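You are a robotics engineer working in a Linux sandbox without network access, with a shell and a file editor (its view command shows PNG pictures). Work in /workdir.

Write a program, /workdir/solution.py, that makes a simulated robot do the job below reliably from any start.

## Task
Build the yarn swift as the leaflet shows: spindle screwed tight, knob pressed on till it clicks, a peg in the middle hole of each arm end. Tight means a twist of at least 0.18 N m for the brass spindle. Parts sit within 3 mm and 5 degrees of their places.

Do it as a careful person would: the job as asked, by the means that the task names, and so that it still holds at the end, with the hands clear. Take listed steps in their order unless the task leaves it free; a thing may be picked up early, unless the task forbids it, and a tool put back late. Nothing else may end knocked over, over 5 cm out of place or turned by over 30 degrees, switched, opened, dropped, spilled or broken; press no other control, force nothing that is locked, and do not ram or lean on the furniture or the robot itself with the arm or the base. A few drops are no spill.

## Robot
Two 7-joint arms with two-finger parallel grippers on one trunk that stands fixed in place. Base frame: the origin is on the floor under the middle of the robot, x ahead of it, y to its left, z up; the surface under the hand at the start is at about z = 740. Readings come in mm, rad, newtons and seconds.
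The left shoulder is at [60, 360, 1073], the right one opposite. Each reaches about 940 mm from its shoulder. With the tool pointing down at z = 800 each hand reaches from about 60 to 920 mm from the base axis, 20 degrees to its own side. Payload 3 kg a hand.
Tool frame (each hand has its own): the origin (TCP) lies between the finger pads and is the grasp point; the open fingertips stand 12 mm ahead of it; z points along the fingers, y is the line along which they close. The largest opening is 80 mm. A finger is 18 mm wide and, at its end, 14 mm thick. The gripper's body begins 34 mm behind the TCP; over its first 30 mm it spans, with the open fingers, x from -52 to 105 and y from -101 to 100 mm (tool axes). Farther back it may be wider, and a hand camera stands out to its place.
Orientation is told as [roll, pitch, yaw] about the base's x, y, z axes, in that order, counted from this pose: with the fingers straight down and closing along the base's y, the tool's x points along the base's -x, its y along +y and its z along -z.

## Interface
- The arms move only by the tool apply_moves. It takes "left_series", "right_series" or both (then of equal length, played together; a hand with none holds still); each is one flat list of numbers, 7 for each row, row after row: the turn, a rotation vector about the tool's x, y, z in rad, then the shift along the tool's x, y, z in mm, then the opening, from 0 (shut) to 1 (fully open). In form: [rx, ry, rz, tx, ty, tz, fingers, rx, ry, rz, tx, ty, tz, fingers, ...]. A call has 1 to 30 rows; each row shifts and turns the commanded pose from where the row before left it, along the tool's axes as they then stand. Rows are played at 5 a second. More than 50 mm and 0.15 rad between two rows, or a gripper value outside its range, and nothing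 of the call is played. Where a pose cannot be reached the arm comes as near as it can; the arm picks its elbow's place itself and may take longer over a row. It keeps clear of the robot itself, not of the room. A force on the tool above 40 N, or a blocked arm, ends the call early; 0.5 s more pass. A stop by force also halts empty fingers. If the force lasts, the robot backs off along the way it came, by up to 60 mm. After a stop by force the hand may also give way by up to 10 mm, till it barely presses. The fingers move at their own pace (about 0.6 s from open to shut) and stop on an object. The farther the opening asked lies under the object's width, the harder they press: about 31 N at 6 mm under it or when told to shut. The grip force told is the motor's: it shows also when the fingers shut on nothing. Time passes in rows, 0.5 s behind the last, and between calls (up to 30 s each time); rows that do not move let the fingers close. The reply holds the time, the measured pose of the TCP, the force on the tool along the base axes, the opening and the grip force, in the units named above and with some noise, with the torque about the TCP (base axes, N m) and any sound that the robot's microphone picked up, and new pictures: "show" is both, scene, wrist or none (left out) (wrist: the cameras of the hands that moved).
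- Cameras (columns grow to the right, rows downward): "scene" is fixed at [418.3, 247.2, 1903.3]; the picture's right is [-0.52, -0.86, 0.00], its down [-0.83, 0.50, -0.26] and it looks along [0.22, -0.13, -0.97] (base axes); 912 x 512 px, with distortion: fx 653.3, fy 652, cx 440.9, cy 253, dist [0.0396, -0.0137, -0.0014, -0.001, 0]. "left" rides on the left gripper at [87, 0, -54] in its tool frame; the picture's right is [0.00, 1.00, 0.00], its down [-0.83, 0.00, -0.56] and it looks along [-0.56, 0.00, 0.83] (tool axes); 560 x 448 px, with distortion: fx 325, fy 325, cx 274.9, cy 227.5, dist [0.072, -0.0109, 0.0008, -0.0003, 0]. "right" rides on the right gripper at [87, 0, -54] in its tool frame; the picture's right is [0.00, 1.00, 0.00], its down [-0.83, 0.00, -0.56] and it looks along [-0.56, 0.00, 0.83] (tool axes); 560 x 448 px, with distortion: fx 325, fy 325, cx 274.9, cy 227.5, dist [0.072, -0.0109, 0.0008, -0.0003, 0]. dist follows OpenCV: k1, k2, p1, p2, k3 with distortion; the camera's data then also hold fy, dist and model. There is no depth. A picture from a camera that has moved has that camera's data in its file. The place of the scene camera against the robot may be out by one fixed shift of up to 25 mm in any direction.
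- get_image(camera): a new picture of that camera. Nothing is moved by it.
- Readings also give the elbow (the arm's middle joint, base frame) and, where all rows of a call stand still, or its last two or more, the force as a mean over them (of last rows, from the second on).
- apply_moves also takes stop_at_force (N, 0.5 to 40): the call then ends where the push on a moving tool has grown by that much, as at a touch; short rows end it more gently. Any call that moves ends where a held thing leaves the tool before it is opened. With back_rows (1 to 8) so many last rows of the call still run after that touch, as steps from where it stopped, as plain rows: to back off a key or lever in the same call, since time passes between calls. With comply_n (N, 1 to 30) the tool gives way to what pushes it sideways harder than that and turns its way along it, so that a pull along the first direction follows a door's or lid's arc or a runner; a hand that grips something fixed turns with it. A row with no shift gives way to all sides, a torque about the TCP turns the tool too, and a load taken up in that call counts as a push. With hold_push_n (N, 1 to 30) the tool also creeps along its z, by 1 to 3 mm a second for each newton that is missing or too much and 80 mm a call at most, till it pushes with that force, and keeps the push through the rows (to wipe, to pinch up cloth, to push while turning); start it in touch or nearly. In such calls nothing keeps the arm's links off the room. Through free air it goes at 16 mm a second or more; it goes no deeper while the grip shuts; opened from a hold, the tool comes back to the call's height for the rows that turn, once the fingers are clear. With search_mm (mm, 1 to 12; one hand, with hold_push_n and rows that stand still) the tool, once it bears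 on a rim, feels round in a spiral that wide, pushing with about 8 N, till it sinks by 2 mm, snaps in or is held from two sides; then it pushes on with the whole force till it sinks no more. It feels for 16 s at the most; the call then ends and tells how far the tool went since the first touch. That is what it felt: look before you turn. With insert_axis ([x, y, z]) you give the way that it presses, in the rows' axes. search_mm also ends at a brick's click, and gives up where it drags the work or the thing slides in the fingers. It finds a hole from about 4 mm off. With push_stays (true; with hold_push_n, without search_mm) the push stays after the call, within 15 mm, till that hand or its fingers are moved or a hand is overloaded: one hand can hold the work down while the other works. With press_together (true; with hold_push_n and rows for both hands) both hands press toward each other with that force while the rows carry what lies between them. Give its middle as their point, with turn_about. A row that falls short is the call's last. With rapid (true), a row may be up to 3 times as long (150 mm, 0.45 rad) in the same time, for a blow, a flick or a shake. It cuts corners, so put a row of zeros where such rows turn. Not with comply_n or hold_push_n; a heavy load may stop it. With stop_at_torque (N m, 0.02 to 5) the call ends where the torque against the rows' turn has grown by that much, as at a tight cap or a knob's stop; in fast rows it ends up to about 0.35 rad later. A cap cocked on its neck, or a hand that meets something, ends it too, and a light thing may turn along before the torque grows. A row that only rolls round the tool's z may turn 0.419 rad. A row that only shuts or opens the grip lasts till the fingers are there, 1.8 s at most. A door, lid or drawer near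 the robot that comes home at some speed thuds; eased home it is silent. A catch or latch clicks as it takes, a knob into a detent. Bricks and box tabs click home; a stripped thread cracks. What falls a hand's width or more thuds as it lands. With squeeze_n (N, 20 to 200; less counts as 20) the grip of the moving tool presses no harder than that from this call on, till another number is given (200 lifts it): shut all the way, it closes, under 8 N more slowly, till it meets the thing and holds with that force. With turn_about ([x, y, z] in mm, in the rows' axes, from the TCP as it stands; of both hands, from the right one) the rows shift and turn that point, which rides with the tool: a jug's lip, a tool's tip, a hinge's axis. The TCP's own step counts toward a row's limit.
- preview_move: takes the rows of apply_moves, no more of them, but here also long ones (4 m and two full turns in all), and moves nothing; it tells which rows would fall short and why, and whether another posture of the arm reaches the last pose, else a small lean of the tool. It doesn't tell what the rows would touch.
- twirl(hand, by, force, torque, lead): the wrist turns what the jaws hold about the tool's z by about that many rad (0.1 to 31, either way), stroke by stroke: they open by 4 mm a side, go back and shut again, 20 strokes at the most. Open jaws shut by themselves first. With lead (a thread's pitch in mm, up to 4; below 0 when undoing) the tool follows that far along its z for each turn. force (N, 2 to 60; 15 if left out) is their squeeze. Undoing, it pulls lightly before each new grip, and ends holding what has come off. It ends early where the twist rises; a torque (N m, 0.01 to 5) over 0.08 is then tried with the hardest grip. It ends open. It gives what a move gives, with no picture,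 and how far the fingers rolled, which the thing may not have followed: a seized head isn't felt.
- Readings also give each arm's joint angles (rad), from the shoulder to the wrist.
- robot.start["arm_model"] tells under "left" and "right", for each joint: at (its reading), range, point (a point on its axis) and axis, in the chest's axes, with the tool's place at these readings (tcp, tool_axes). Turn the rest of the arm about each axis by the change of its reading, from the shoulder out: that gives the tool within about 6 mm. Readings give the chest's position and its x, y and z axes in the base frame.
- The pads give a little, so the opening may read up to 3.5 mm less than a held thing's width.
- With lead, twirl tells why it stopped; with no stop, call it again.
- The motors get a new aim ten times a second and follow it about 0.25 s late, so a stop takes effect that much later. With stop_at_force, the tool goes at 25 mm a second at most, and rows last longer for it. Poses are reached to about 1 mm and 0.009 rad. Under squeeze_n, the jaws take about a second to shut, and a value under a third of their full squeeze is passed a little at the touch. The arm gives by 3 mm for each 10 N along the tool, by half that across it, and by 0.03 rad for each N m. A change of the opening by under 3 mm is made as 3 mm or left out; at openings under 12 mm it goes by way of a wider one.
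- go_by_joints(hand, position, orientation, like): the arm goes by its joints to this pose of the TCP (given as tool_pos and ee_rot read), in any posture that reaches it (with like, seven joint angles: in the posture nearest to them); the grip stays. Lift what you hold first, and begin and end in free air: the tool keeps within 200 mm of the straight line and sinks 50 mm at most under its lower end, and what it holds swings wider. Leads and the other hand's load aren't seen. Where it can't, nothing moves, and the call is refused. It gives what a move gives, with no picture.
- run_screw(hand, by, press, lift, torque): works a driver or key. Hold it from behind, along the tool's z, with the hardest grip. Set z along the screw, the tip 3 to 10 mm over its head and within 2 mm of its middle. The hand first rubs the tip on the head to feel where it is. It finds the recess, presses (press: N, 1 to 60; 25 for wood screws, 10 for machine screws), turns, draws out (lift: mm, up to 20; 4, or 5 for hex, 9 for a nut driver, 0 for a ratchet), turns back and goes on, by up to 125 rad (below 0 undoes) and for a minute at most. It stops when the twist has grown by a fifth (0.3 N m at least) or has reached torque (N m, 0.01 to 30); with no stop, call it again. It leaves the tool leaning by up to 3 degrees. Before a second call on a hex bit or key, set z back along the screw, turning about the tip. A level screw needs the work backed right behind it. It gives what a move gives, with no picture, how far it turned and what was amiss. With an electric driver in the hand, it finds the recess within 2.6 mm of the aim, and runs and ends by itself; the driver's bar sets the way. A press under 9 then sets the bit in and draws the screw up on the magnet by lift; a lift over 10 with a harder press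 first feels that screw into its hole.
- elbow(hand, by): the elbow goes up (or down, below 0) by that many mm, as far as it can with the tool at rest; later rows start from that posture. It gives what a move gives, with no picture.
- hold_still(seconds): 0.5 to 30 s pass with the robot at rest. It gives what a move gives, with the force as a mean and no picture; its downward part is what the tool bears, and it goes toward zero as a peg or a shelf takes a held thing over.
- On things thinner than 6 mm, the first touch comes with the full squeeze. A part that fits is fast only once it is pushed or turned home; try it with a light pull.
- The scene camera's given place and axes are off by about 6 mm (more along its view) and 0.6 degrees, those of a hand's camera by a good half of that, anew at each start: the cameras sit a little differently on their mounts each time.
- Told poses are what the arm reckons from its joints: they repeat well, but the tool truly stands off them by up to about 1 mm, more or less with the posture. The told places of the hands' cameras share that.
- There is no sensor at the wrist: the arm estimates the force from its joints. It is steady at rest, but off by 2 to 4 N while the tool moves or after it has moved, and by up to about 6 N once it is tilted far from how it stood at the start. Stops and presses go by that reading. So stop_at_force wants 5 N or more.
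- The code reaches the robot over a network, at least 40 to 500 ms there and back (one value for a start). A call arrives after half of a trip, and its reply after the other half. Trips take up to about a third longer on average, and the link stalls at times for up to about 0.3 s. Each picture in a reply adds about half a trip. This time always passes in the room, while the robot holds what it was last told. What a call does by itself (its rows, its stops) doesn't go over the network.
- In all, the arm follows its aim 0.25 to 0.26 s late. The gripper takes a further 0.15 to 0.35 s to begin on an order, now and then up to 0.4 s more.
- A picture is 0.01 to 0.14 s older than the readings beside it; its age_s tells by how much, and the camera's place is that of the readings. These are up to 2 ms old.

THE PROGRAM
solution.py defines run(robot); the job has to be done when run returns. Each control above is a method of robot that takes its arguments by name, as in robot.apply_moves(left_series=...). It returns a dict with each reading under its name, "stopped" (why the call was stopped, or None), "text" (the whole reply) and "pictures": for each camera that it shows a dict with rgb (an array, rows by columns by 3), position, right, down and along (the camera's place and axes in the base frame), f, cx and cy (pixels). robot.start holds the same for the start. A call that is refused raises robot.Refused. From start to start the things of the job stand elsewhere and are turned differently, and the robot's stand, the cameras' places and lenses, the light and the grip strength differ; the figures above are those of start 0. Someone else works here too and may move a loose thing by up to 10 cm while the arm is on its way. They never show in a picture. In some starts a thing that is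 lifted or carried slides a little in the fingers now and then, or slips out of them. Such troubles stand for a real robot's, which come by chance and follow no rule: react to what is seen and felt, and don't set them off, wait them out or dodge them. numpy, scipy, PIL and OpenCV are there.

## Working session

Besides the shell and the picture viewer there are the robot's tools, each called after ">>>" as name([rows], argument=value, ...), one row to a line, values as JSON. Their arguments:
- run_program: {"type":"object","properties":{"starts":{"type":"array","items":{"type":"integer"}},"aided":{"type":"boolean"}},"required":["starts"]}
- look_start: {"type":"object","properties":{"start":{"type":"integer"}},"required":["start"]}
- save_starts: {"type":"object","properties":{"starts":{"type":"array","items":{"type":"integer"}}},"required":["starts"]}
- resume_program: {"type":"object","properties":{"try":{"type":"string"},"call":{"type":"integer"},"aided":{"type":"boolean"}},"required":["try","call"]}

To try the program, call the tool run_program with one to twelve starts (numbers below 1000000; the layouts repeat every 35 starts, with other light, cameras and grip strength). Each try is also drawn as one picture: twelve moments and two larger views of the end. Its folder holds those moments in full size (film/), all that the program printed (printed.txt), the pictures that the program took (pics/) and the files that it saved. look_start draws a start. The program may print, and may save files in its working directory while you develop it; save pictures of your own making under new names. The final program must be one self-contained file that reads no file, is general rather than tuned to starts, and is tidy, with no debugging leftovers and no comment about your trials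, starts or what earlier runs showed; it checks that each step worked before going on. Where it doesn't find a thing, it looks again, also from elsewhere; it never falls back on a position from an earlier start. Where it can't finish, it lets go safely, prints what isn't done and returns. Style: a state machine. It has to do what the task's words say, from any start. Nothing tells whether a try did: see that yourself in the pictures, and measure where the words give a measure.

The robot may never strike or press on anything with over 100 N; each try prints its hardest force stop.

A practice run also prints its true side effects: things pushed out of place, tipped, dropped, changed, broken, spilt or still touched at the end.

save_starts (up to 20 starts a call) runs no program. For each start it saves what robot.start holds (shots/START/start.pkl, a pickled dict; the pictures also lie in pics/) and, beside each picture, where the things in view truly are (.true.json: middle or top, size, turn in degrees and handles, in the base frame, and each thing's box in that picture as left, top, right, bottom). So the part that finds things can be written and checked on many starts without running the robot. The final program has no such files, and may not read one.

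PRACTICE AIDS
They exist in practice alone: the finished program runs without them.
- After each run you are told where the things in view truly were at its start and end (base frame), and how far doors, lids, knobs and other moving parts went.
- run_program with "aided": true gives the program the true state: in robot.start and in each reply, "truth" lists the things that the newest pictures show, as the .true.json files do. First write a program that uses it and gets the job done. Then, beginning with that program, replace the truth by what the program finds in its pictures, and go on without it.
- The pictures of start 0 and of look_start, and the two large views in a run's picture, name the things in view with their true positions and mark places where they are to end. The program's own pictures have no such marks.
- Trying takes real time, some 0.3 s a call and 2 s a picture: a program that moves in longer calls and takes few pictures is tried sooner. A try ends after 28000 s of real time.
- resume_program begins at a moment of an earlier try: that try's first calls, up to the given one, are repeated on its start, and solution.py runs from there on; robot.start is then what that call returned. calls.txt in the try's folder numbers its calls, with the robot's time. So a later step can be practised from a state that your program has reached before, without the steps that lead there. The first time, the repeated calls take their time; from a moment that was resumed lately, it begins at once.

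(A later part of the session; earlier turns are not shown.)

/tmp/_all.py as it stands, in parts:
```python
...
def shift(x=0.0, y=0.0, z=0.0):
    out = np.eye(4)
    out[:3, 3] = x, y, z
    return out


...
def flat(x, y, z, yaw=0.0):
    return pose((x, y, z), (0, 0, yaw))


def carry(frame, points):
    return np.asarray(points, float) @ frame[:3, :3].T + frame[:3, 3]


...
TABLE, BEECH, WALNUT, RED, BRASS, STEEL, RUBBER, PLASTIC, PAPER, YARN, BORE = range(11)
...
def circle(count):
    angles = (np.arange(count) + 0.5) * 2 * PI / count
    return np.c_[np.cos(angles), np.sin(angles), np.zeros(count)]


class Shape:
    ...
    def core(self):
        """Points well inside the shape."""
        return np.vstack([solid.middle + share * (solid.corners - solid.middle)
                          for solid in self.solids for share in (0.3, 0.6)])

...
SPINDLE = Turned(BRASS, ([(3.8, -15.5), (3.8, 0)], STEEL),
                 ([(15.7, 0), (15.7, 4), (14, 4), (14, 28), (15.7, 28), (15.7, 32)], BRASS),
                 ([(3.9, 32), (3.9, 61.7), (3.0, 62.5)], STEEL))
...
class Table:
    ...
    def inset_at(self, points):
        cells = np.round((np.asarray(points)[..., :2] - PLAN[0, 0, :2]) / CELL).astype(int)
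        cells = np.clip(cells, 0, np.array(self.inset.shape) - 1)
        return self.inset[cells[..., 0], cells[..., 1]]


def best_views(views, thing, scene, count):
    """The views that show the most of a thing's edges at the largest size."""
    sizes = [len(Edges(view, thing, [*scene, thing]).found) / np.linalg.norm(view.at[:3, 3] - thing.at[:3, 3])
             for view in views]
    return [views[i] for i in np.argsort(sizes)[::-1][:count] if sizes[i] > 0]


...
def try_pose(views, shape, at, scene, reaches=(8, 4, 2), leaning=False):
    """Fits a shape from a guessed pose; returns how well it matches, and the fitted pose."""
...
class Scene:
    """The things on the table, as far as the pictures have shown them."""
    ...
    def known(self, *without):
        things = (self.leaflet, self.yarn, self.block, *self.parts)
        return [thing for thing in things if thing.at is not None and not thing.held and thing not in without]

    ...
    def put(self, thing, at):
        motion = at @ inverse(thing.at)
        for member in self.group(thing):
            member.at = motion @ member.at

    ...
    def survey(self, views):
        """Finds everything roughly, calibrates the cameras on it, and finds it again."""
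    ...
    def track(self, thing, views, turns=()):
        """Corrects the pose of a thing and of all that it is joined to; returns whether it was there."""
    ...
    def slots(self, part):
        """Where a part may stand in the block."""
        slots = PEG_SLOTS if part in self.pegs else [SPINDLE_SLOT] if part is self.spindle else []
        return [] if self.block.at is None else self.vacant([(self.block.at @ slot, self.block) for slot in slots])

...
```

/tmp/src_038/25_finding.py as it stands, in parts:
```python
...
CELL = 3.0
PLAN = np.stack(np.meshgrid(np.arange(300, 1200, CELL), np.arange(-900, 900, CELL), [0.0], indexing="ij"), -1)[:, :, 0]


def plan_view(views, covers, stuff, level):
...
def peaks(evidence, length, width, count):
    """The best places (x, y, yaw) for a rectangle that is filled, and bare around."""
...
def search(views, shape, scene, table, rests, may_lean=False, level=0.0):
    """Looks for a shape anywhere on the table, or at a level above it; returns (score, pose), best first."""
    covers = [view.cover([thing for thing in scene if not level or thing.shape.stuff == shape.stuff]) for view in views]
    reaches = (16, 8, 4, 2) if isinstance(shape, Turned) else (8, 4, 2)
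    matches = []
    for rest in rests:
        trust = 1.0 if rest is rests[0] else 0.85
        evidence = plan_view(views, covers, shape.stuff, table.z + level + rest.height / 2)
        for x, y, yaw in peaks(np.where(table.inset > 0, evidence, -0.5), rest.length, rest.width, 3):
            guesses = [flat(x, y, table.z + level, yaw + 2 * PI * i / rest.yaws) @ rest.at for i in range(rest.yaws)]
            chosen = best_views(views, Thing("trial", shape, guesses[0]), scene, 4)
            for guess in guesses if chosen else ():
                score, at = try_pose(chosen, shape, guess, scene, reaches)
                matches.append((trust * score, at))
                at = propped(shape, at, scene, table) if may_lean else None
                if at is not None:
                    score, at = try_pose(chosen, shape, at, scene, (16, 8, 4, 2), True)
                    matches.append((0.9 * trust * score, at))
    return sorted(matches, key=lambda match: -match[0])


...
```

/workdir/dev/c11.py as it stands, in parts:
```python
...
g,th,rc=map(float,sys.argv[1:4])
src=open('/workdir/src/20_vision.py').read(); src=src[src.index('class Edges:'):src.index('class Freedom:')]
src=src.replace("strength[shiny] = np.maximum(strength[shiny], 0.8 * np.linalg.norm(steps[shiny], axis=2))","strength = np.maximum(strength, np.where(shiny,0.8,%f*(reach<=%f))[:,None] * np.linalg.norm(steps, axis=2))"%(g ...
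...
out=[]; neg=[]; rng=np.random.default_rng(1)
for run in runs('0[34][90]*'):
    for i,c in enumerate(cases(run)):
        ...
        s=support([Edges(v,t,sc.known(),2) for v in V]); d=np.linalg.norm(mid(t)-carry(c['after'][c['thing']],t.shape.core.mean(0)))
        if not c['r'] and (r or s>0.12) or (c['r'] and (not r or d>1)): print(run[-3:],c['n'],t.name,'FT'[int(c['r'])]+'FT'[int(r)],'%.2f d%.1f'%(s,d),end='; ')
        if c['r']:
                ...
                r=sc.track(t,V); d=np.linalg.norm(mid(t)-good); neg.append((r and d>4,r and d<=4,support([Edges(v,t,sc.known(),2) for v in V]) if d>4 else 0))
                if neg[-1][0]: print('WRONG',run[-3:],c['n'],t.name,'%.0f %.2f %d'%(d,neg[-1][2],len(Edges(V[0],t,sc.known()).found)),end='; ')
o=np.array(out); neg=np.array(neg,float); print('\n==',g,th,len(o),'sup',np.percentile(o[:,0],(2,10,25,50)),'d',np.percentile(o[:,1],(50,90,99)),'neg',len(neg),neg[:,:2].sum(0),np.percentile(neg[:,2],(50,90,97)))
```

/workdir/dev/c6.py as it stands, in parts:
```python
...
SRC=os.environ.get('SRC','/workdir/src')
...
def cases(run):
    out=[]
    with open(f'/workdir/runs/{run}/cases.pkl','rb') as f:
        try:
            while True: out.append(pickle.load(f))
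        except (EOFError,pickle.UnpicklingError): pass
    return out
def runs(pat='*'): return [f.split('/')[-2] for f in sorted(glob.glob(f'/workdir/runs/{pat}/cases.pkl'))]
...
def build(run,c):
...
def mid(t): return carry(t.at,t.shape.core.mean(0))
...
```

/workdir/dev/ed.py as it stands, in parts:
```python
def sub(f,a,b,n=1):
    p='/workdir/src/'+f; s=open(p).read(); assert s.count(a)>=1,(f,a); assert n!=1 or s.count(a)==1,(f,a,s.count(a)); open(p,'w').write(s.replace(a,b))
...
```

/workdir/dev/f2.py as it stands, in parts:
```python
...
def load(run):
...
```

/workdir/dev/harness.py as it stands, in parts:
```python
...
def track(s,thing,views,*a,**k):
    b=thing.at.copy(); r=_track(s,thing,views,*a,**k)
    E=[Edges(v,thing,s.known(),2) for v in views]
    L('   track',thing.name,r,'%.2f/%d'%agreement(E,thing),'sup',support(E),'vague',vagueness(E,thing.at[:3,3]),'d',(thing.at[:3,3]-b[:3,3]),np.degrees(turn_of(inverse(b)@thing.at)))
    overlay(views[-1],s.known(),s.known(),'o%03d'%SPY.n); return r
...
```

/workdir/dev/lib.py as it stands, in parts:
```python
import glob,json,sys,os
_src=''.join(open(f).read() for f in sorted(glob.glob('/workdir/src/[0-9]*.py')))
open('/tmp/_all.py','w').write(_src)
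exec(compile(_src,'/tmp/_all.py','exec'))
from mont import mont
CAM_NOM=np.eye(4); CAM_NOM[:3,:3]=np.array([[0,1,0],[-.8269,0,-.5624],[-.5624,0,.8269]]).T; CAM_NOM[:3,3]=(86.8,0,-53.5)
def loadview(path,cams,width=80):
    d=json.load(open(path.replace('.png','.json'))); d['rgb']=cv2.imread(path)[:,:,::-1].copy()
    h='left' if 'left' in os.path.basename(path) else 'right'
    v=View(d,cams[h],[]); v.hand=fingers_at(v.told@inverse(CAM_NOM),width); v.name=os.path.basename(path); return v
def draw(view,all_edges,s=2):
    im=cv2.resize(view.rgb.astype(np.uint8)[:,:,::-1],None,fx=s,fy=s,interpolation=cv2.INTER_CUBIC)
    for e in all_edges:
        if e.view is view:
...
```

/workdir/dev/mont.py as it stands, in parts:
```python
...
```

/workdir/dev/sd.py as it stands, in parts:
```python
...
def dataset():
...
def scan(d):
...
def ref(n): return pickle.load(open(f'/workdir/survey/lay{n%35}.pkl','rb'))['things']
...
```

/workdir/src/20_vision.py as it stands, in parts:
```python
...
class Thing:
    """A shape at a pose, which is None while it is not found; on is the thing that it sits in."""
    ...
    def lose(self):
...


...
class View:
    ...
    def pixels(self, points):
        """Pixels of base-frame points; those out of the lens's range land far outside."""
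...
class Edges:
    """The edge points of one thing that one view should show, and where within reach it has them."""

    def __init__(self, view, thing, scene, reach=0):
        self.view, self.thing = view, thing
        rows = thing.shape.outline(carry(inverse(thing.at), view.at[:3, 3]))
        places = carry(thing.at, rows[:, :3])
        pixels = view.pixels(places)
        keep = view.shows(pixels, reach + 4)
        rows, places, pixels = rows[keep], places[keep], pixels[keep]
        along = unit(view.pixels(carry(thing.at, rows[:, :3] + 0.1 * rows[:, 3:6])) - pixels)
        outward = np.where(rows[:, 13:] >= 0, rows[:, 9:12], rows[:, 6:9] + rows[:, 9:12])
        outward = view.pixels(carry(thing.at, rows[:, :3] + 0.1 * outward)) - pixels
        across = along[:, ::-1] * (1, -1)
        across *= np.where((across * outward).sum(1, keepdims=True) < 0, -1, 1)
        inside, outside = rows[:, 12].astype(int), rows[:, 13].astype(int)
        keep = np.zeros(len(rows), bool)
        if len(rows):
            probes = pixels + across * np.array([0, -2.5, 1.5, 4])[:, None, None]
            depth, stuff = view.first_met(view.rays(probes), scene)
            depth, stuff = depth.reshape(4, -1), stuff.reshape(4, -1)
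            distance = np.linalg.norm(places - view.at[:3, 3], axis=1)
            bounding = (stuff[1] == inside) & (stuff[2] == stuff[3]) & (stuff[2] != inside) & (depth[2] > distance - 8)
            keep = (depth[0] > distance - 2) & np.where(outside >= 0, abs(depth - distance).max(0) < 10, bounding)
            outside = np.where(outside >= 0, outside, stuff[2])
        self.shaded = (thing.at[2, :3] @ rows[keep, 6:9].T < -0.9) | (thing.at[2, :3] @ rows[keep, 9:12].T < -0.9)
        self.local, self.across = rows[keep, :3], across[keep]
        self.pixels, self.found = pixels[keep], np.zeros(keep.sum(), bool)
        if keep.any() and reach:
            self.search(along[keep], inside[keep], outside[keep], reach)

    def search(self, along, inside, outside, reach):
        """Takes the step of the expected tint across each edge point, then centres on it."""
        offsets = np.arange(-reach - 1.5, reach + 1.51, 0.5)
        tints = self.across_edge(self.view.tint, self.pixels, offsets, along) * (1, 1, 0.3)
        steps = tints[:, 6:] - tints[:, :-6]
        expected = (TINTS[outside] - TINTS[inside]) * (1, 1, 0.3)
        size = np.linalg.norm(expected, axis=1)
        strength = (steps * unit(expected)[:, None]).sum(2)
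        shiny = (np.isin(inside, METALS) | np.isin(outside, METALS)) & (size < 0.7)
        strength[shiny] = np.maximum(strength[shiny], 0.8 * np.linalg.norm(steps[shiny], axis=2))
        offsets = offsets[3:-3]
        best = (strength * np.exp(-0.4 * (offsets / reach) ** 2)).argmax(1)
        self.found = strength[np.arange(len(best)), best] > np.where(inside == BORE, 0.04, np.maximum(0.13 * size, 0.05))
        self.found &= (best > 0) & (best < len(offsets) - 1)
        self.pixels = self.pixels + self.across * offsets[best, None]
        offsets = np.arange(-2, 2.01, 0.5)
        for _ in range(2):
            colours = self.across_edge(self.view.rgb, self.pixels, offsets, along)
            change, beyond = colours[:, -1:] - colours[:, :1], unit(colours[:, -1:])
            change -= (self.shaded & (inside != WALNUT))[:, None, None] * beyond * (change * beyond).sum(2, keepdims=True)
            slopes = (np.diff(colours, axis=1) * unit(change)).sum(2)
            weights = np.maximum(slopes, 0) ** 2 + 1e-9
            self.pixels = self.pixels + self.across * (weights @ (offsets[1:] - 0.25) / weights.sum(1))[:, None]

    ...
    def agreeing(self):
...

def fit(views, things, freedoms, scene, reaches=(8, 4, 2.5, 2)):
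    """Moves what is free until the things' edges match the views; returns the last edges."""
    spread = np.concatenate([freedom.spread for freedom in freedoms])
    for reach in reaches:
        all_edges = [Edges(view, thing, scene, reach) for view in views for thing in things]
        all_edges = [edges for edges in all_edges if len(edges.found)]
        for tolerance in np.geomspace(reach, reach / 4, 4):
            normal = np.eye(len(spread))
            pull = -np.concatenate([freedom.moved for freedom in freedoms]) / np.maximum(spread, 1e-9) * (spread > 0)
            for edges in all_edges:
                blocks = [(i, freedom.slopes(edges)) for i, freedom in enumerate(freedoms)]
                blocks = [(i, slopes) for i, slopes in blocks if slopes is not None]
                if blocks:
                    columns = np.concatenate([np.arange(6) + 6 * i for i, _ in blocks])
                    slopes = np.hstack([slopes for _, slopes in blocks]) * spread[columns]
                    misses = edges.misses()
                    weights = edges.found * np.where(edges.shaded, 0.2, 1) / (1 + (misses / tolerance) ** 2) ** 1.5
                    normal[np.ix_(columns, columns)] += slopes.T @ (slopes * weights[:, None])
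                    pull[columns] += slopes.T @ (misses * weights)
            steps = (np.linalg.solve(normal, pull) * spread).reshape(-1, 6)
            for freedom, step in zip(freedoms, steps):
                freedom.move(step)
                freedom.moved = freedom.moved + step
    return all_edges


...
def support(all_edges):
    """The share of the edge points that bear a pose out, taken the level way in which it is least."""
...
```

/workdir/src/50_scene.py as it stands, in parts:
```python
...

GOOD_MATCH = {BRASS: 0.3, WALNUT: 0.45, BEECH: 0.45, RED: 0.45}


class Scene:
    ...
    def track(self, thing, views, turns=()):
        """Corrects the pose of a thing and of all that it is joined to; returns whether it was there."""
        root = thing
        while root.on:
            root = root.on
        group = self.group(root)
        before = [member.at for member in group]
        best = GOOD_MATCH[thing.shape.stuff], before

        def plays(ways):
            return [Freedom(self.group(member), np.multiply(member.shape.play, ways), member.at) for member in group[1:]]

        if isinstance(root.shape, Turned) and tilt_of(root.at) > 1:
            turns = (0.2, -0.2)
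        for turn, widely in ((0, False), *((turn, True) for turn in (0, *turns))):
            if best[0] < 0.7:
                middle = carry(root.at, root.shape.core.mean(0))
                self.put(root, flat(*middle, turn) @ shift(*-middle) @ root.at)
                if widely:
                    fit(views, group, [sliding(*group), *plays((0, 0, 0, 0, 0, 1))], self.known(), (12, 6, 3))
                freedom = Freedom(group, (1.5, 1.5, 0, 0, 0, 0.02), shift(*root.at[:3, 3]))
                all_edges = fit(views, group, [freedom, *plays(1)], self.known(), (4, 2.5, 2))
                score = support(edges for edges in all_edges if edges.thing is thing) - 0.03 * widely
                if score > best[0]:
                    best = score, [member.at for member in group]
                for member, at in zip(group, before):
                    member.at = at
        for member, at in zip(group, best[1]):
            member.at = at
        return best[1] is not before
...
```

```bash
cd /workdir/dev && cat c6.py c9.py ed.py; cat ../sum 2>/dev/null || cat sum; ls ../runs | tail -30
```

```text
# experiments on recorded vision calls
import glob,pickle,numpy as np,sys,os,cv2,functools
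SRC=os.environ.get('SRC','/workdir/src')
_ns={'__name__':'s'}
exec(compile(''.join(open(f).read() for f in sorted(glob.glob(SRC+'/[0-9]*.py'))),'sol','exec'),_ns); globals().update({k:v for k,v in _ns.items() if not k.startswith('__')})
np.set_printoptions(suppress=True,linewidth=200,precision=2)
SH=dict(F1=FINGERS[1],F2=FINGERS[-1])
@functools.lru_cache(None)
def files(run,k): return sorted(glob.glob(f'/workdir/runs/{run}/pics/*_{k}.png'),key=lambda f:int(os.path.basename(f).split('_')[0]))
@functools.lru_cache(8)
def cases(run):
    out=[]
    with open(f'/workdir/runs/{run}/cases.pkl','rb') as f:
        try:
            while True: out.append(pickle.load(f))
        except (EOFError,pickle.UnpicklingError): pass
    return out
def runs(pat='*'): return [f.split('/')[-2] for f in sorted(glob.glob(f'/workdir/runs/{pat}/cases.pkl'))]
def alls(s): return [s.leaflet,s.yarn,s.block,*s.parts]
def build(run,c):
    sc=Scene(); T=alls(sc)
    z,sc.table.inset,sc.table.left,sc.table.right=pickle.load(open(f'/workdir/runs/{run}/scene.pkl','rb'))['table']; sc.table.z=c['z']
    for t,(at,on,held) in zip(T,c['things']): t.at,t.on,t.held=None if at is None else at.copy(),None if on is None else T[on],held
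    V=[]
    for d in c['views']:
        cam=Camera(); cam.mount=d['mount']; cam.table_tint=d['tint']; k,i=d['tag']; t=d['told']
        v=View(dict(rgb=cv2.imread(files(run,k)[i])[:,:,::-1],f=d['focal'][0],fy=d['focal'][1],cx=d['centre'][0],cy=d['centre'][1],dist=d['lens'],position=t[:3,3],right=t[:3,0],down=t[:3,1],along=t[:3,2]),cam,[Thing('h',SH.get(n) or _ns[n],at) for n,at in d['hand']])
        v.jitter=d['jitter']; V.append(v)
    return sc,T[c['thing']],V
def get(run,n,kind='track',i=0): return build(run,[c for c in cases(run) if c['n']==n and c['kind']==kind][i])
def overlay(view,things,scene,around=None,size=90,scale=4):
    im=cv2.resize(view.rgb.astype(np.uint8)[:,:,::-1],None,fx=scale,fy=scale,interpolation=cv2.INTER_CUBIC)
    for t in things:
        e=Edges(view,t,scene,2)
        for p,ok,f in zip(view.pixels(carry(t.at,e.local)),e.agreeing(),e.found):
            cv2.circle(im,tuple(int(round(x)) for x in ((p+.5)*scale-.5)*16),18,(0,255,0) if ok else (0,255,255) if f else (255,0,255),-1,cv2.LINE_AA,4)
    if around is not None:
        c=(view.pixels(around)*scale).astype(int); r=int(size*scale); im=np.pad(im,((r,r),(r,r),(0,0))); c=np.clip(c,0,(560*scale,448*scale)); im=im[c[1]:c[1]+2*r,c[0]:c[0]+2*r]
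    return np.ascontiguousarray(im[::-1,::-1])
def mid(t): return carry(t.at,t.shape.core.mean(0))
def mont(ims,cols):
    ims=ims+[ims[0]*0]*(-len(ims)%cols); cv2.imwrite('/tmp/a.png',np.vstack([np.hstack(ims[i:i+cols]) for i in range(0,len(ims),cols)]))
# re-runs recorded find calls
from c6 import *
import time
for run in sys.argv[1:]:
    for c in [c for c in cases(run) if c['kind']=='find' and not c['k'] and not c['a'] and len(c['views'])>1][:4]:
        sc,t,V=build(run,c); t0=time.time(); sc.find(t,V); a=c['after'][c['thing']]
        print(run,c['n'],t.name,len(V),None if a is None else a[:3,3].round(),'>',None if t.at is None else (t.at[:3,3].round(),round(np.degrees(tilt_of(t.at)),1),t.on and t.on.name),'%.0fs'%(time.time()-t0),flush=True)
def sub(f,a,b,n=1):
    p='/workdir/src/'+f; s=open(p).read(); assert s.count(a)>=1,(f,a); assert n!=1 or s.count(a)==1,(f,a,s.count(a)); open(p,'w').write(s.replace(a,b))
def between(f,a,z,b):
    p='/workdir/src/'+f; s=open(p).read(); assert s.count(a)==1,(f,a,s.count(a)); i=s.index(a); j=s.index(z,i+1) if z else len(s); open(p,'w').write(s[:i]+b+s[j:])
#!/bin/bash
cd /workdir/runs; for r in $1_*; do echo "${r#*_start}: $(grep -c '^#' $r/log.txt) $(grep '!!' $r/log.txt | sed 's/!! \(the \)\?//' | uniq -c | tr -s ' ' | tr '\n' ';' | cut -c1-260) $(grep -o '[a-z]* [a-z]* leant on something, up to [0-9]* N' $r/log.txt | sort | uniq | tail -1)"; done
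038_start150
038_start162
038_start164
038_start168
038_start170
038_start172
039_start148
039_start164
039_start175
039_start187
039_start188
039_start189
039_start190
039_start192
039_start193
039_start196
039_start200
039_start202
040_start177
040_start182
040_start183
040_start185
040_start199
040_start206
040_start208
040_start209
040_start222
040_start223
040_start225
040_start235
```

```bash
cd /workdir && cp -r src /tmp/src_before && cd dev && python - <<'E'
from ed import *
sub('20_vision.py','''        strength[shiny] = np.maximum(strength[shiny], 0.8 * np.linalg.norm(steps[shiny], axis=2))
''','''        close = reach <= 2.5  # so near its place any step will do, for glare can reverse the expected one
        strength = np.maximum(strength, np.where(shiny, 0.8, 0.6 * close)[:, None] * np.linalg.norm(steps, axis=2))
        needed = np.where(inside == BORE, 0.04, np.maximum((0.08 if close else 0.13) * size, 0.05))
''')
sub('20_vision.py','''        self.found = strength[np.arange(len(best)), best] > np.where(inside == BORE, 0.04, np.maximum(0.13 * size, 0.05))
        self.found &= (best > 0) & (best < len(offsets) - 1)
''','''        self.found = (strength[np.arange(len(best)), best] > needed) & (best > 0) & (best < len(offsets) - 1)
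''')
E
cat > c12.py <<'E'
# recorded track calls and wrong poses, with the source in SRC; prints the supports
from c6 import *
out=[]; neg=[]; rng=np.random.default_rng(1)
for run in runs('0[34][90]*'):
    for i,c in enumerate(cases(run)):
        if c['kind']!='track' or len(c['views'])>1 or (c['r'] and i%4): continue
        sc,t,V=build(run,c); r=sc.track(t,V,*c['a'],**c['k'])
        s=support([Edges(v,t,sc.known(),2) for v in V]); d=np.linalg.norm(mid(t)-carry(c['after'][c['thing']],t.shape.core.mean(0)))
        if (not c['r'] and (r or s>0.2)) or (c['r'] and (not r or d>1 or s<0.6)): print(run[-3:],c['n'],t.name,'FT'[int(c['r'])]+'FT'[int(r)],'%.2f d%.1f'%(s,d),end='; ')
        if c['r']:
            out.append((s,d))
            if i%8==0:
                root=t
                while root.on: root=root.on
                good=mid(t); a=rng.uniform(0,7); m=rng.uniform(8,50); sc.put(root,flat(*good+m*np.array([np.cos(a),np.sin(a),0]),rng.normal()*0.15)@shift(*-good)@root.at)
                r=sc.track(t,V); d=np.linalg.norm(mid(t)-good); neg.append((r and d>4,r and d<=4,support([Edges(v,t,sc.known(),2) for v in V]) if d>4 else 0))
                if neg[-1][0]: print('WRONG',run[-3:],c['n'],t.name,'%.0f %.2f %d'%(d,neg[-1][2],len(Edges(V[0],t,sc.known()).found)),end='; ')
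o=np.array(out); neg=np.array(neg,float); print('\n==',len(o),'sup',np.percentile(o[:,0],(0,1,2,10,25,50)),'d',np.percentile(o[:,1],(50,90,99)),'neg',len(neg),neg[:,:2].sum(0),np.percentile(neg[:,2],(50,90,97)))
E
export OMP_NUM_THREADS=1; (time SRC=/tmp/src_before python c12.py > /tmp/c12a.txt 2>&1) 2>&1 | grep real & python c12.py > /tmp/c12b.txt 2>&1; wait; cat /tmp/c12a.txt /tmp/c12b.txt
```

```text
real	1m20.799s
148 132 spindle TT 0.58 d0.0; WRONG 148 202 spindle 28 0.34 4; 148 335 peg FT 0.81 d0.4; 148 342 peg FT 0.81 d0.2; 148 349 peg FT 0.81 d0.5; WRONG 175 262 lower arm 25 0.64 144; 187 251 peg FT 0.86 d0.8; 188 97 upper foot TT 0.56 d0.0; 190 79 upper foot FT 0.45 d0.9; 190 104 upper foot FF 0.43 d0.0; 190 128 upper foot FF 0.36 d0.0; 192 259 peg FT 0.79 d9.6; 193 300 peg FT 0.77 d0.2; 196 68 lower foot FF 0.20 d0.0; 196 326 lower arm FT 0.45 d0.7; 196 334 lower arm TT 0.51 d0.0; 183 66 lower foot FT 0.67 d0.0; 185 190 upper arm FF 0.34 d0.0; 185 197 upper arm FT 0.50 d0.4; WRONG 199 187 spindle 45 0.33 20; 199 328 lower arm TT 0.58 d0.0; 206 91 upper foot FF 0.34 d0.0; 209 104 spindle TT 0.56 d0.0; 223 71 lower foot FT 0.67 d0.1; 225 154 spindle TT 0.58 d0.0; 
== 226 sup [0.51 0.56 0.58 0.73 0.81 0.93] d [0.   0.02 0.34] neg 104 [3. 3.] [0.03 0.08 0.26]
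148 132 spindle TT 0.58 d0.0; WRONG 148 202 spindle 28 0.40 4; 148 335 peg FT 0.86 d0.4; 148 342 peg FT 0.84 d0.2; 148 349 peg FT 0.84 d0.5; WRONG 175 262 lower arm 25 0.65 144; 187 251 peg FT 0.85 d0.8; 188 238 peg FF 0.22 d0.0; 190 79 upper foot FT 0.82 d0.9; 190 104 upper foot FT 0.84 d0.4; 190 128 upper foot FT 0.79 d0.3; 192 259 peg FT 0.86 d9.6; 193 300 peg FT 0.77 d0.2; 196 68 lower foot FF 0.20 d0.0; 196 326 lower arm FT 0.98 d0.7; 183 66 lower foot FT 0.67 d0.0; 185 190 upper arm FT 0.67 d0.9; 185 197 upper arm FT 0.75 d0.5; WRONG 199 187 spindle 45 0.31 20; 206 91 upper foot FT 0.72 d0.2; 206 128 upper foot FT 0.81 d1.2; 209 104 spindle TT 0.56 d0.0; 223 71 lower foot FT 0.67 d0.1; 225 154 spindle TT 0.58 d0.0; 
== 226 sup [0.56 0.59 0.63 0.78 0.89 0.95] d [0.01 0.05 0.24] neg 104 [3. 3.] [0.07 0.16 0.3 ]
```

```bash
cd /workdir/dev && python - <<'E'
from ed import *
sub('50_scene.py','best = GOOD_MATCH[thing.shape.stuff], before','best = GOOD_SUPPORT, before')
sub('50_scene.py','RED: 0.45}\n','RED: 0.45}\nGOOD_SUPPORT = 0.45\n')
E
cat s3.py | head -50; export OMP_NUM_THREADS=1; (timeout 500 python s3.py 0 > /tmp/s3a.txt 2>&1 &  timeout 500 python s3.py 1 > /tmp/s3b.txt 2>&1; wait); cut -c1-200 /tmp/s3a.txt /tmp/s3b.txt
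```

```text
from sd import *
D=dataset(); K=list(D)[int(sys.argv[1])::2] if len(sys.argv)==2 else list(map(int,sys.argv[2:]))
for n in K:
    V=scan(D[n]); sc=Scene(); t0=time.time(); sc.survey(V); R=dict(ref(n)); out=[]; low=9
    for t in (sc.leaflet,sc.block,*sc.parts[:6]):
        if t.at is None: out.append(t.name+' None'); continue
        a,b=(carry(T,(0,0,16)) for T in (t.at,R[t.name])); d=np.linalg.norm(a-b)
        if d>(25 if t is sc.leaflet else 5) or (t is sc.block and apart(t.at,R[t.name])[1]>.1): out.append('%s off %.0f'%(t.name,d))
        if t in (sc.block,*sc.bars): low=min(low,agreement([Edges(v,t,sc.known(),2) for v in best_views(V,t,sc.known(t),4)],t)[0])
    print(n,'z%.1f'%sc.table.z,'%.2f'%low,*out,end=' | ',flush=True)
0 z739.2 0.95 spindle off 322 | 2 z739.0 0.93 | 4 z738.6 0.97 | 6 z740.1 0.96 | 8 z740.6 0.96 | 10 z740.4 0.94 | 12 z740.0 0.92 leaflet off 373 | 14 z739.8 0.96 | 16 z738.9 0.96 | 18 z739.2 0.94 | 20 
1 z740.0 0.98 | 3 z739.6 0.91 | 5 z740.0 0.95 | 7 z740.1 0.94 | 9 z739.6 0.95 | 11 z739.7 0.93 | 13 z738.9 0.97 | 15 z740.5 0.97 | 17 z740.6 0.91 | 19 z739.6 0.93 | 21 z739.4 0.91 | 23 z741.0 0.95 | 2
```

```bash
cd /workdir/dev && tail -c +190 /tmp/s3a.txt; echo; tail -c +190 /tmp/s3b.txt; echo; export OMP_NUM_THREADS=1; (timeout 500 python c9.py 039_start148 039_start187 039_start188 039_start190 040_start183 040_start222 040_start223 040_start225 > /tmp/c9a.txt 2>&1 &  timeout 500 python c9.py 040_start177 040_start182 040_start185 040_start199 040_start235 040_start206 040_start208 040_start209 039_start192 039_start196 > /tmp/c9b.txt 2>&1; wait); cat /tmp/c9a.txt /tmp/c9b.txt
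```

```text
 0.94 | 20 z739.8 0.96 | 22 z739.6 0.93 | 24 z740.9 0.95 | 26 z739.5 0.94 | 28 z740.5 0.93 | 30 z740.0 0.95 | 32 z740.8 0.92 | 34 z740.4 0.97 | 41 z739.5 0.95 | 56 z740.7 0.91 | 67 z740.2 0.92 | 
.0 0.95 | 25 z740.1 0.97 | 27 z739.8 0.97 | 29 z740.1 0.88 spindle off 629 | 31 z737.7 0.97 | 33 z739.3 0.97 | 35 z740.0 0.97 spindle off 322 | 46 z739.3 0.92 | 63 z740.1 0.89 | 72 z740.4 0.96 | 
039_start148 59 upper foot 3 [720. 183. 739.] > (array([720., 183., 739.]), np.float64(0.0), None) 2s
039_start148 249 knob 3 [813. 126. 751.] > (array([813., 126., 751.]), np.float64(81.9), None) 1s
039_start148 340 peg 3 [ 777. -216.  763.] > (array([ 777., -216.,  763.]), np.float64(0.0), 'block') 1s
039_start148 347 peg 3 [ 777. -216.  763.] > (array([ 777., -216.,  763.]), np.float64(0.0), 'block') 1s
039_start187 256 peg 3 None > (array([657., 153., 810.]), np.float64(0.0), 'lower arm') 1s
039_start187 261 peg 5 None > (array([657., 153., 810.]), np.float64(0.0), 'lower arm') 1s
039_start187 266 peg 7 [ 622. -232.  749.] > (array([657., 153., 810.]), np.float64(0.0), 'lower arm') 1s
039_start187 266 peg 7 [668. -45. 764.] > (array([657., 153., 810.]), np.float64(0.0), 'lower arm') 1s
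039_start188 243 peg 3 None > (array([593., -58., 765.]), np.float64(5.8), 'block') 1s
039_start188 247 peg 5 None > (array([593., -58., 766.]), np.float64(6.3), 'block') 1s
039_start188 252 peg 7 None > (array([592., -57., 766.]), np.float64(6.9), 'block') 1s
039_start188 256 peg 9 None > (array([591., -57., 766.]), np.float64(6.5), 'block') 1s
040_start183 71 upper foot 3 [590. 105. 740.] > (array([590., 105., 740.]), np.float64(0.0), 'lower foot') 3s
040_start183 79 spindle 3 [ 919. -399.  756.] > (array([ 919., -399.,  756.]), np.float64(90.0), None) 1s
040_start183 168 lower arm 3 [ 542. -101.  740.] > (array([ 542., -101.,  740.]), np.float64(0.0), None) 4s
040_start183 183 lower arm 3 [540. -97. 740.] > (array([540., -97., 740.]), np.float64(0.0), None) 4s
040_start223 76 upper foot 3 [545. 148. 740.] > (array([545., 148., 740.]), np.float64(0.0), 'lower foot') 3s
040_start225 86 spindle 3 [ 836. -252.  755.] > (array([ 836., -252.,  755.]), np.float64(90.0), None) 1s
040_start225 229 lower arm 3 [664. 175. 739.] > (array([664., 175., 739.]), np.float64(0.0), None) 4s
040_start177 198 upper arm 3 [717. 421. 740.] > (array([717., 421., 740.]), np.float64(0.0), None) 4s
040_start177 235 knob 3 [ 807. -446.  740.] > (array([ 807., -446.,  740.]), np.float64(0.0), None) 1s
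040_start182 39 lower foot 3 [769.  82. 740.] > (array([769.,  82., 740.]), np.float64(0.0), None) 3s
040_start185 184 upper arm 3 None > None 12s
040_start185 188 upper arm 5 [665. 311. 756.] > (array([665., 311., 756.]), np.float64(90.0), None) 13s
040_start185 195 upper arm 3 [665. 311. 756.] > (array([665., 311., 756.]), np.float64(90.0), None) 4s
040_start199 45 lower foot 3 [588. 109. 740.] > (array([588., 109., 740.]), np.float64(0.0), None) 2s
040_start235 232 knob 3 [ 827. -484.  740.] > (array([ 827., -484.,  740.]), np.float64(0.0), None) 1s
040_start206 118 spindle 3 [ 628. -405.  756.] > (array([ 628., -405.,  756.]), np.float64(90.0), None) 1s
040_start206 212 lower arm 3 [693. 463. 756.] > (array([693., 463., 756.]), np.float64(90.0), None) 4s
040_start206 266 upper arm 3 [647. 568. 740.] > (array([647., 568., 740.]), np.float64(0.0), None) 4s
040_start206 283 upper arm 3 [621. 492. 740.] > (array([621., 492., 740.]), np.float64(0.0), None) 4s
040_start208 174 lower arm 3 [750. 369. 740.] > (array([750., 369., 740.]), np.float64(0.0), None) 4s
040_start209 101 spindle 3 [549. -75. 756.] > (array([549., -75., 756.]), np.float64(90.0), None) 1s
040_start209 231 lower arm 3 [601. 274. 740.] > (array([601., 274., 740.]), np.float64(0.0), None) 4s
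039_start192 62 upper foot 3 [631. 220. 740.] > (array([631., 220., 740.]), np.float64(0.0), None) 2s
039_start192 265 peg 3 None > (array([675.,  60., 810.]), np.float64(0.0), 'lower arm') 1s
039_start192 270 peg 5 None > (array([675.,  60., 810.]), np.float64(0.0), 'lower arm') 1s
039_start192 274 peg 7 None > (array([675.,  60., 810.]), np.float64(0.0), 'lower arm') 1s
039_start196 73 upper foot 3 [635. -62. 739.] > (array([635., -62., 739.]), np.float64(0.0), 'lower foot') 3s
```

```bash
cd /workdir/dev && cat sd.py | head -40; export OMP_NUM_THREADS=1; cat > s9.py <<'E'
from sd import *
D=dataset(); n=int(sys.argv[1])
V=scan(D[n]); sc=Scene(); sc.survey(V); R=dict(ref(n)); print(R['spindle'][:3,3],sc.spindle.at[:3,3],sc.spindle.on, sc.block.at[:3,3])
sc.spindle.lose()
for s,at in search(V,SPINDLE,sc.known(),sc.table,SPINDLE.rests)[:12]: print('%.2f'%s,at[:3,3].round(),end='; ')
E
python s9.py 29
```

```text
# survey data set
from lib import *
import pickle,re,time
np.set_printoptions(suppress=True,linewidth=200)
def dataset():
    D={int(os.path.basename(d)):d for d in glob.glob('/workdir/survey/*') if os.path.isdir(d)}
    for d in sorted(glob.glob('/workdir/runs/0[3-9]*')):
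        n=int(d.split('start')[1])
        if n>=35 and n not in D: D[n]=d+'/pics'
    return dict(sorted(D.items()))
def scan(d):
    F=sorted((f for f in glob.glob(d+'/*.png') if 'scene' not in f),key=lambda f:int(os.path.basename(f).split('_')[0]))[:12]
    cams={h:Camera() for h in HANDS}; V=[loadview(f,cams) for f in F]
    for c in cams.values(): c.learn_tint(V)
    return V
def ref(n): return pickle.load(open(f'/workdir/survey/lay{n%35}.pkl','rb'))['things']
def six(T): return np.r_[T[:3,3],np.degrees(turn_of(T))]
[ 727.69189226 -195.30710971  764.12939856] [1203.34485437 -623.36697512  755.82858676] None [ 654.58421217 -234.62497598  740.12858676]
0.79 [1202. -619.  756.]; 0.79 [1198. -587.  756.]; 0.69 [1201. -324.  756.]; 0.49 [1201. -325.  756.]; 0.49 [1200. -295.  756.]; 0.46 [1182. -598.  756.]; 0.40 [1206. -621.  756.]; 0.39 [1205. -293.  756.]; 0.39 [1179. -323.  756.]; 0.38 [1194. -339.  756.]; 0.38 [1191. -335.  756.]; 0.38 [1196. -594.  756.]; 
```

```bash
cd /workdir/dev && head -20 lib.py; export OMP_NUM_THREADS=1; cat > s9.py <<'E'
from sd import *
D=dataset(); n=int(sys.argv[1])
V=scan(D[n]); sc=Scene(); sc.survey(V); R=dict(ref(n)); print(R['spindle'][:3,3],sc.spindle.at[:3,3],sc.spindle.on, sc.block.at[:3,3])
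sc.spindle.lose()
M=search(V,SPINDLE,sc.known(),sc.table,SPINDLE.rests)
for s,at in M[:4]: print('%.2f'%s,at[:3,3].round(),sc.table.inset_at(at[:3,3]),end='; ')
seat=sc.slots(sc.spindle)[0][0]
ch=best_views(V,Thing('t',SPINDLE,seat),sc.known(),4); print(try_pose(ch,SPINDLE,seat,sc.known(),(4,2))[0])
t=Thing('t',SPINDLE,M[0][1]); ch=best_views(V,t,sc.known(),4); ims=[]
for v in ch:
    e=Edges(v,t,[t],2); print(len(e.found),e.agreeing().sum(),np.linalg.norm(v.at[:3,3]-t.at[:3,3]))
    im=v.rgb.astype(np.uint8)[:,:,::-1].copy(); p=v.pixels(t.at[:3,3]).astype(int); cv2.circle(im,tuple(map(int,p)),20,(0,0,255)); ims.append(im)
cv2.imwrite('/tmp/a.png',np.hstack(ims[:2]))
E
python s9.py 29
```

```text
import glob,json,sys,os
_src=''.join(open(f).read() for f in sorted(glob.glob('/workdir/src/[0-9]*.py')))
open('/tmp/_all.py','w').write(_src)
exec(compile(_src,'/tmp/_all.py','exec'))
from mont import mont
CAM_NOM=np.eye(4); CAM_NOM[:3,:3]=np.array([[0,1,0],[-.8269,0,-.5624],[-.5624,0,.8269]]).T; CAM_NOM[:3,3]=(86.8,0,-53.5)
def loadview(path,cams,width=80):
    d=json.load(open(path.replace('.png','.json'))); d['rgb']=cv2.imread(path)[:,:,::-1].copy()
    h='left' if 'left' in os.path.basename(path) else 'right'
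    v=View(d,cams[h],[]); v.hand=fingers_at(v.told@inverse(CAM_NOM),width); v.name=os.path.basename(path); return v
def draw(view,all_edges,s=2):
    im=cv2.resize(view.rgb.astype(np.uint8)[:,:,::-1],None,fx=s,fy=s,interpolation=cv2.INTER_CUBIC)
    for e in all_edges:
        if e.view is view:
            for p,ok,f in zip(view.pixels(carry(e.thing.at,e.local)),e.agreeing(),e.found):
                cv2.circle(im,tuple(int(round(x)) for x in ((p+.5)*s-.5)*16),16,(0,255,0) if ok else (0,0,255) if f else (255,0,255),-1,cv2.LINE_AA,4)
    return im
[ 727.69189226 -195.30710971  764.12939856] [1203.34485437 -623.36697512  755.82858676] None [ 654.58421217 -234.62497598  740.12858676]
0.79 [1202. -619.  756.] 2.865; 0.79 [1198. -587.  756.] 2.865; 0.69 [1201. -324.  756.] 2.865; 0.49 [1201. -325.  756.] 2.865; 0.6658163265306123
22 22 894.0399310884512
```

View /tmp/a.png

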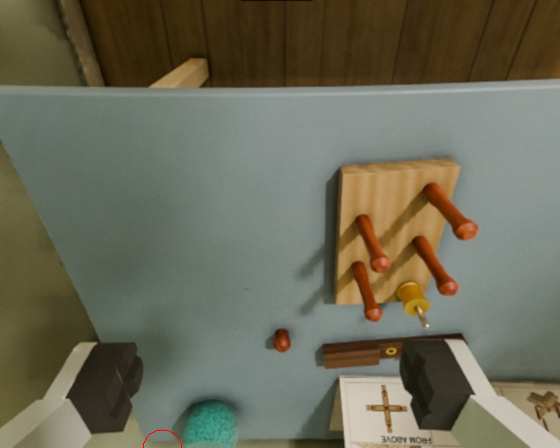

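```bash
cd /workdir/dev && python - <<'E'
from ed import *
sub('20_vision.py','''    """The edge points of one thing that one view should show, and where within reach it has them."""

    def __init__(self, view, thing, scene, reach=0):
''','''    """The edge points of one thing that one view should show, and where within reach it has them.

    A lenient search takes any step for the edge, since glare can reverse the expected one.
    """

    def __init__(self, view, thing, scene, reach=0, lenient=False):
''')
sub('20_vision.py','outside[keep], reach)\n','outside[keep], reach, lenient)\n')
sub('20_vision.py','def search(self, along, inside, outside, reach):','def search(self, along, inside, outside, reach, lenient):')
sub('20_vision.py','''        close = reach <= 2.5  # so near its place any step will do, for glare can reverse the expected one
''','')
sub('20_vision.py','0.6 * close)','0.6 * lenient)')
sub('20_vision.py','0.08 if close else','0.08 if lenient else')
sub('20_vision.py','def fit(views, things, freedoms, scene, reaches=(8, 4, 2.5, 2)):','def fit(views, things, freedoms, scene, reaches, lenient=False):')
sub('20_vision.py','[Edges(view, thing, scene, reach) for view','[Edges(view, thing, scene, reach, lenient and reach < 3) for view')
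sub('50_scene.py','self.known(), (4, 2.5, 2))','self.known(), (4, 2.5, 2), lenient=True)')
sub('25_finding.py','peaks(np.where(table.inset > 0, evidence, -0.5), rest.length','peaks(np.where((table.inset > 0) & WITHIN_REACH, evidence, -0.5), rest.length')
sub('25_finding.py','indexing="ij"), -1)[:, :, 0]\n','indexing="ij"), -1)[:, :, 0]\nWITHIN_REACH = PLAN[..., 0] < 1080\n')
E
grep -n 'fit(' ../src/*.py | cut -c1-170; sed -i 's/Edges(v,t,sc.known(),2) for v in V/Edges(v,t,sc.known(),2,True) for v in V/g' c12.py; sed -i 's/E=\[Edges(v,thing,s.known(),2) for v in views\]/E=[Edges(v,thing,s.known(),2,True) for v in views]/' harness.py; export OMP_NUM_THREADS=1; (python c12.py > /tmp/c12b.txt 2>&1 & python s3.py 29 0 12 1 3 5 7 2>&1 | tail -3; wait); cat /tmp/c12b.txt; python - <<'E'
import pickle,glob,numpy as np
print(max((at[0,3],n) for f in glob.glob('/workdir/survey/lay*.pkl') for n,at in pickle.load(open(f,'rb'))['things'] if n not in('yarn','leaflet')))
E
```

```text
../src/20_vision.py:286:def fit(views, things, freedoms, scene, reaches, lenient=False):
../src/25_finding.py:100:    all_edges = fit(views, [trial], [freedom], [*scene, trial], reaches)
../src/50_scene.py:43:        fit(views, things, [height, *freedoms, *map(JitterFreedom, views)], self.known(), reaches)
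../src/50_scene.py:70:            fit(views, [self.leaflet], [sliding(self.leaflet)], self.known(), (16, 8, 4, 2))
../src/50_scene.py:190:                    fit(views, group, [sliding(*group), *plays((0, 0, 0, 0, 0, 1))], self.known(), (12, 6, 3))
../src/50_scene.py:192:                all_edges = fit(views, group, [freedom, *plays(1)], self.known(), (4, 2.5, 2), lenient=True)
../src/50_scene.py:245:            all_edges = fit([view], [part], [Freedom([part], spread, frame)], [*self.known(), part], reaches)
0 z739.2 0.92 spindle off 322 | 12 z740.0 0.92 leaflet off 373 | 1 z740.0 0.95 | 3 z739.6 0.91 | 5 z740.0 0.92 | 7 z740.1 0.92 | 148 132 spindle TT 0.58 d0.0; 148 335 peg FT 0.86 d0.4; 148 342 peg FT 0.84 d0.2; 148 349 peg FT 0.84 d0.5; WRONG 175 262 lower arm 25 0.65 144; 187 251 peg FT 0.85 d0.8; 188 238 peg FF 0.22 d0.0; 190 79 upper foot FT 0.82 d0.9; 190 104 upper foot FT 0.84 d0.4; 190 128 upper foot FT 0.79 d0.3; 192 259 peg FT 0.86 d9.6; 193 300 peg FT 0.77 d0.2; 196 68 lower foot FF 0.20 d0.0; 196 326 lower arm FT 0.98 d0.7; 183 66 lower foot FT 0.67 d0.0; 185 190 upper arm FT 0.67 d0.9; 185 197 upper arm FT 0.75 d0.5; 206 91 upper foot FT 0.72 d0.2; 206 128 upper foot FT 0.81 d1.2; 209 104 spindle TT 0.56 d0.0; 223 71 lower foot FT 0.67 d0.1; 225 154 spindle TT 0.58 d0.0; 
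== 226 sup [0.56 0.59 0.63 0.78 0.89 0.95] d [0.01 0.05 0.24] neg 104 [1. 3.] [0.07 0.16 0.22]
(np.float64(1140.3868137624636), 'spindle')
```

```bash
cd /workdir/dev && export OMP_NUM_THREADS=1; python s3.py 29 35 2>&1 | cut -c1-200; echo; python - <<'E'
import pickle,glob,numpy as np
L=sorted(((round(at[0,3]),n,f[-9:]) for f in glob.glob('/workdir/survey/lay*.pkl') for n,at in pickle.load(open(f,'rb'))['things'] if n not in('yarn','leaflet')),reverse=True); print(L[:6])
E
cd .. && ./mk harness rec
```

```text
35 z740.0 0.95 spindle off 322 | 

[(1140, 'spindle', '/lay0.pkl'), (954, 'spindle', 'lay28.pkl'), (936, 'knob', '/lay3.pkl'), (932, 'spindle', '/lay2.pkl'), (920, 'knob', '/lay8.pkl'), (919, 'knob', '/lay6.pkl')]
```

```bash
cd /workdir/dev && export OMP_NUM_THREADS=1; python s3.py x 29 2>&1 | cut -c1-200
```

```text
29 z740.1 0.90 | 
```

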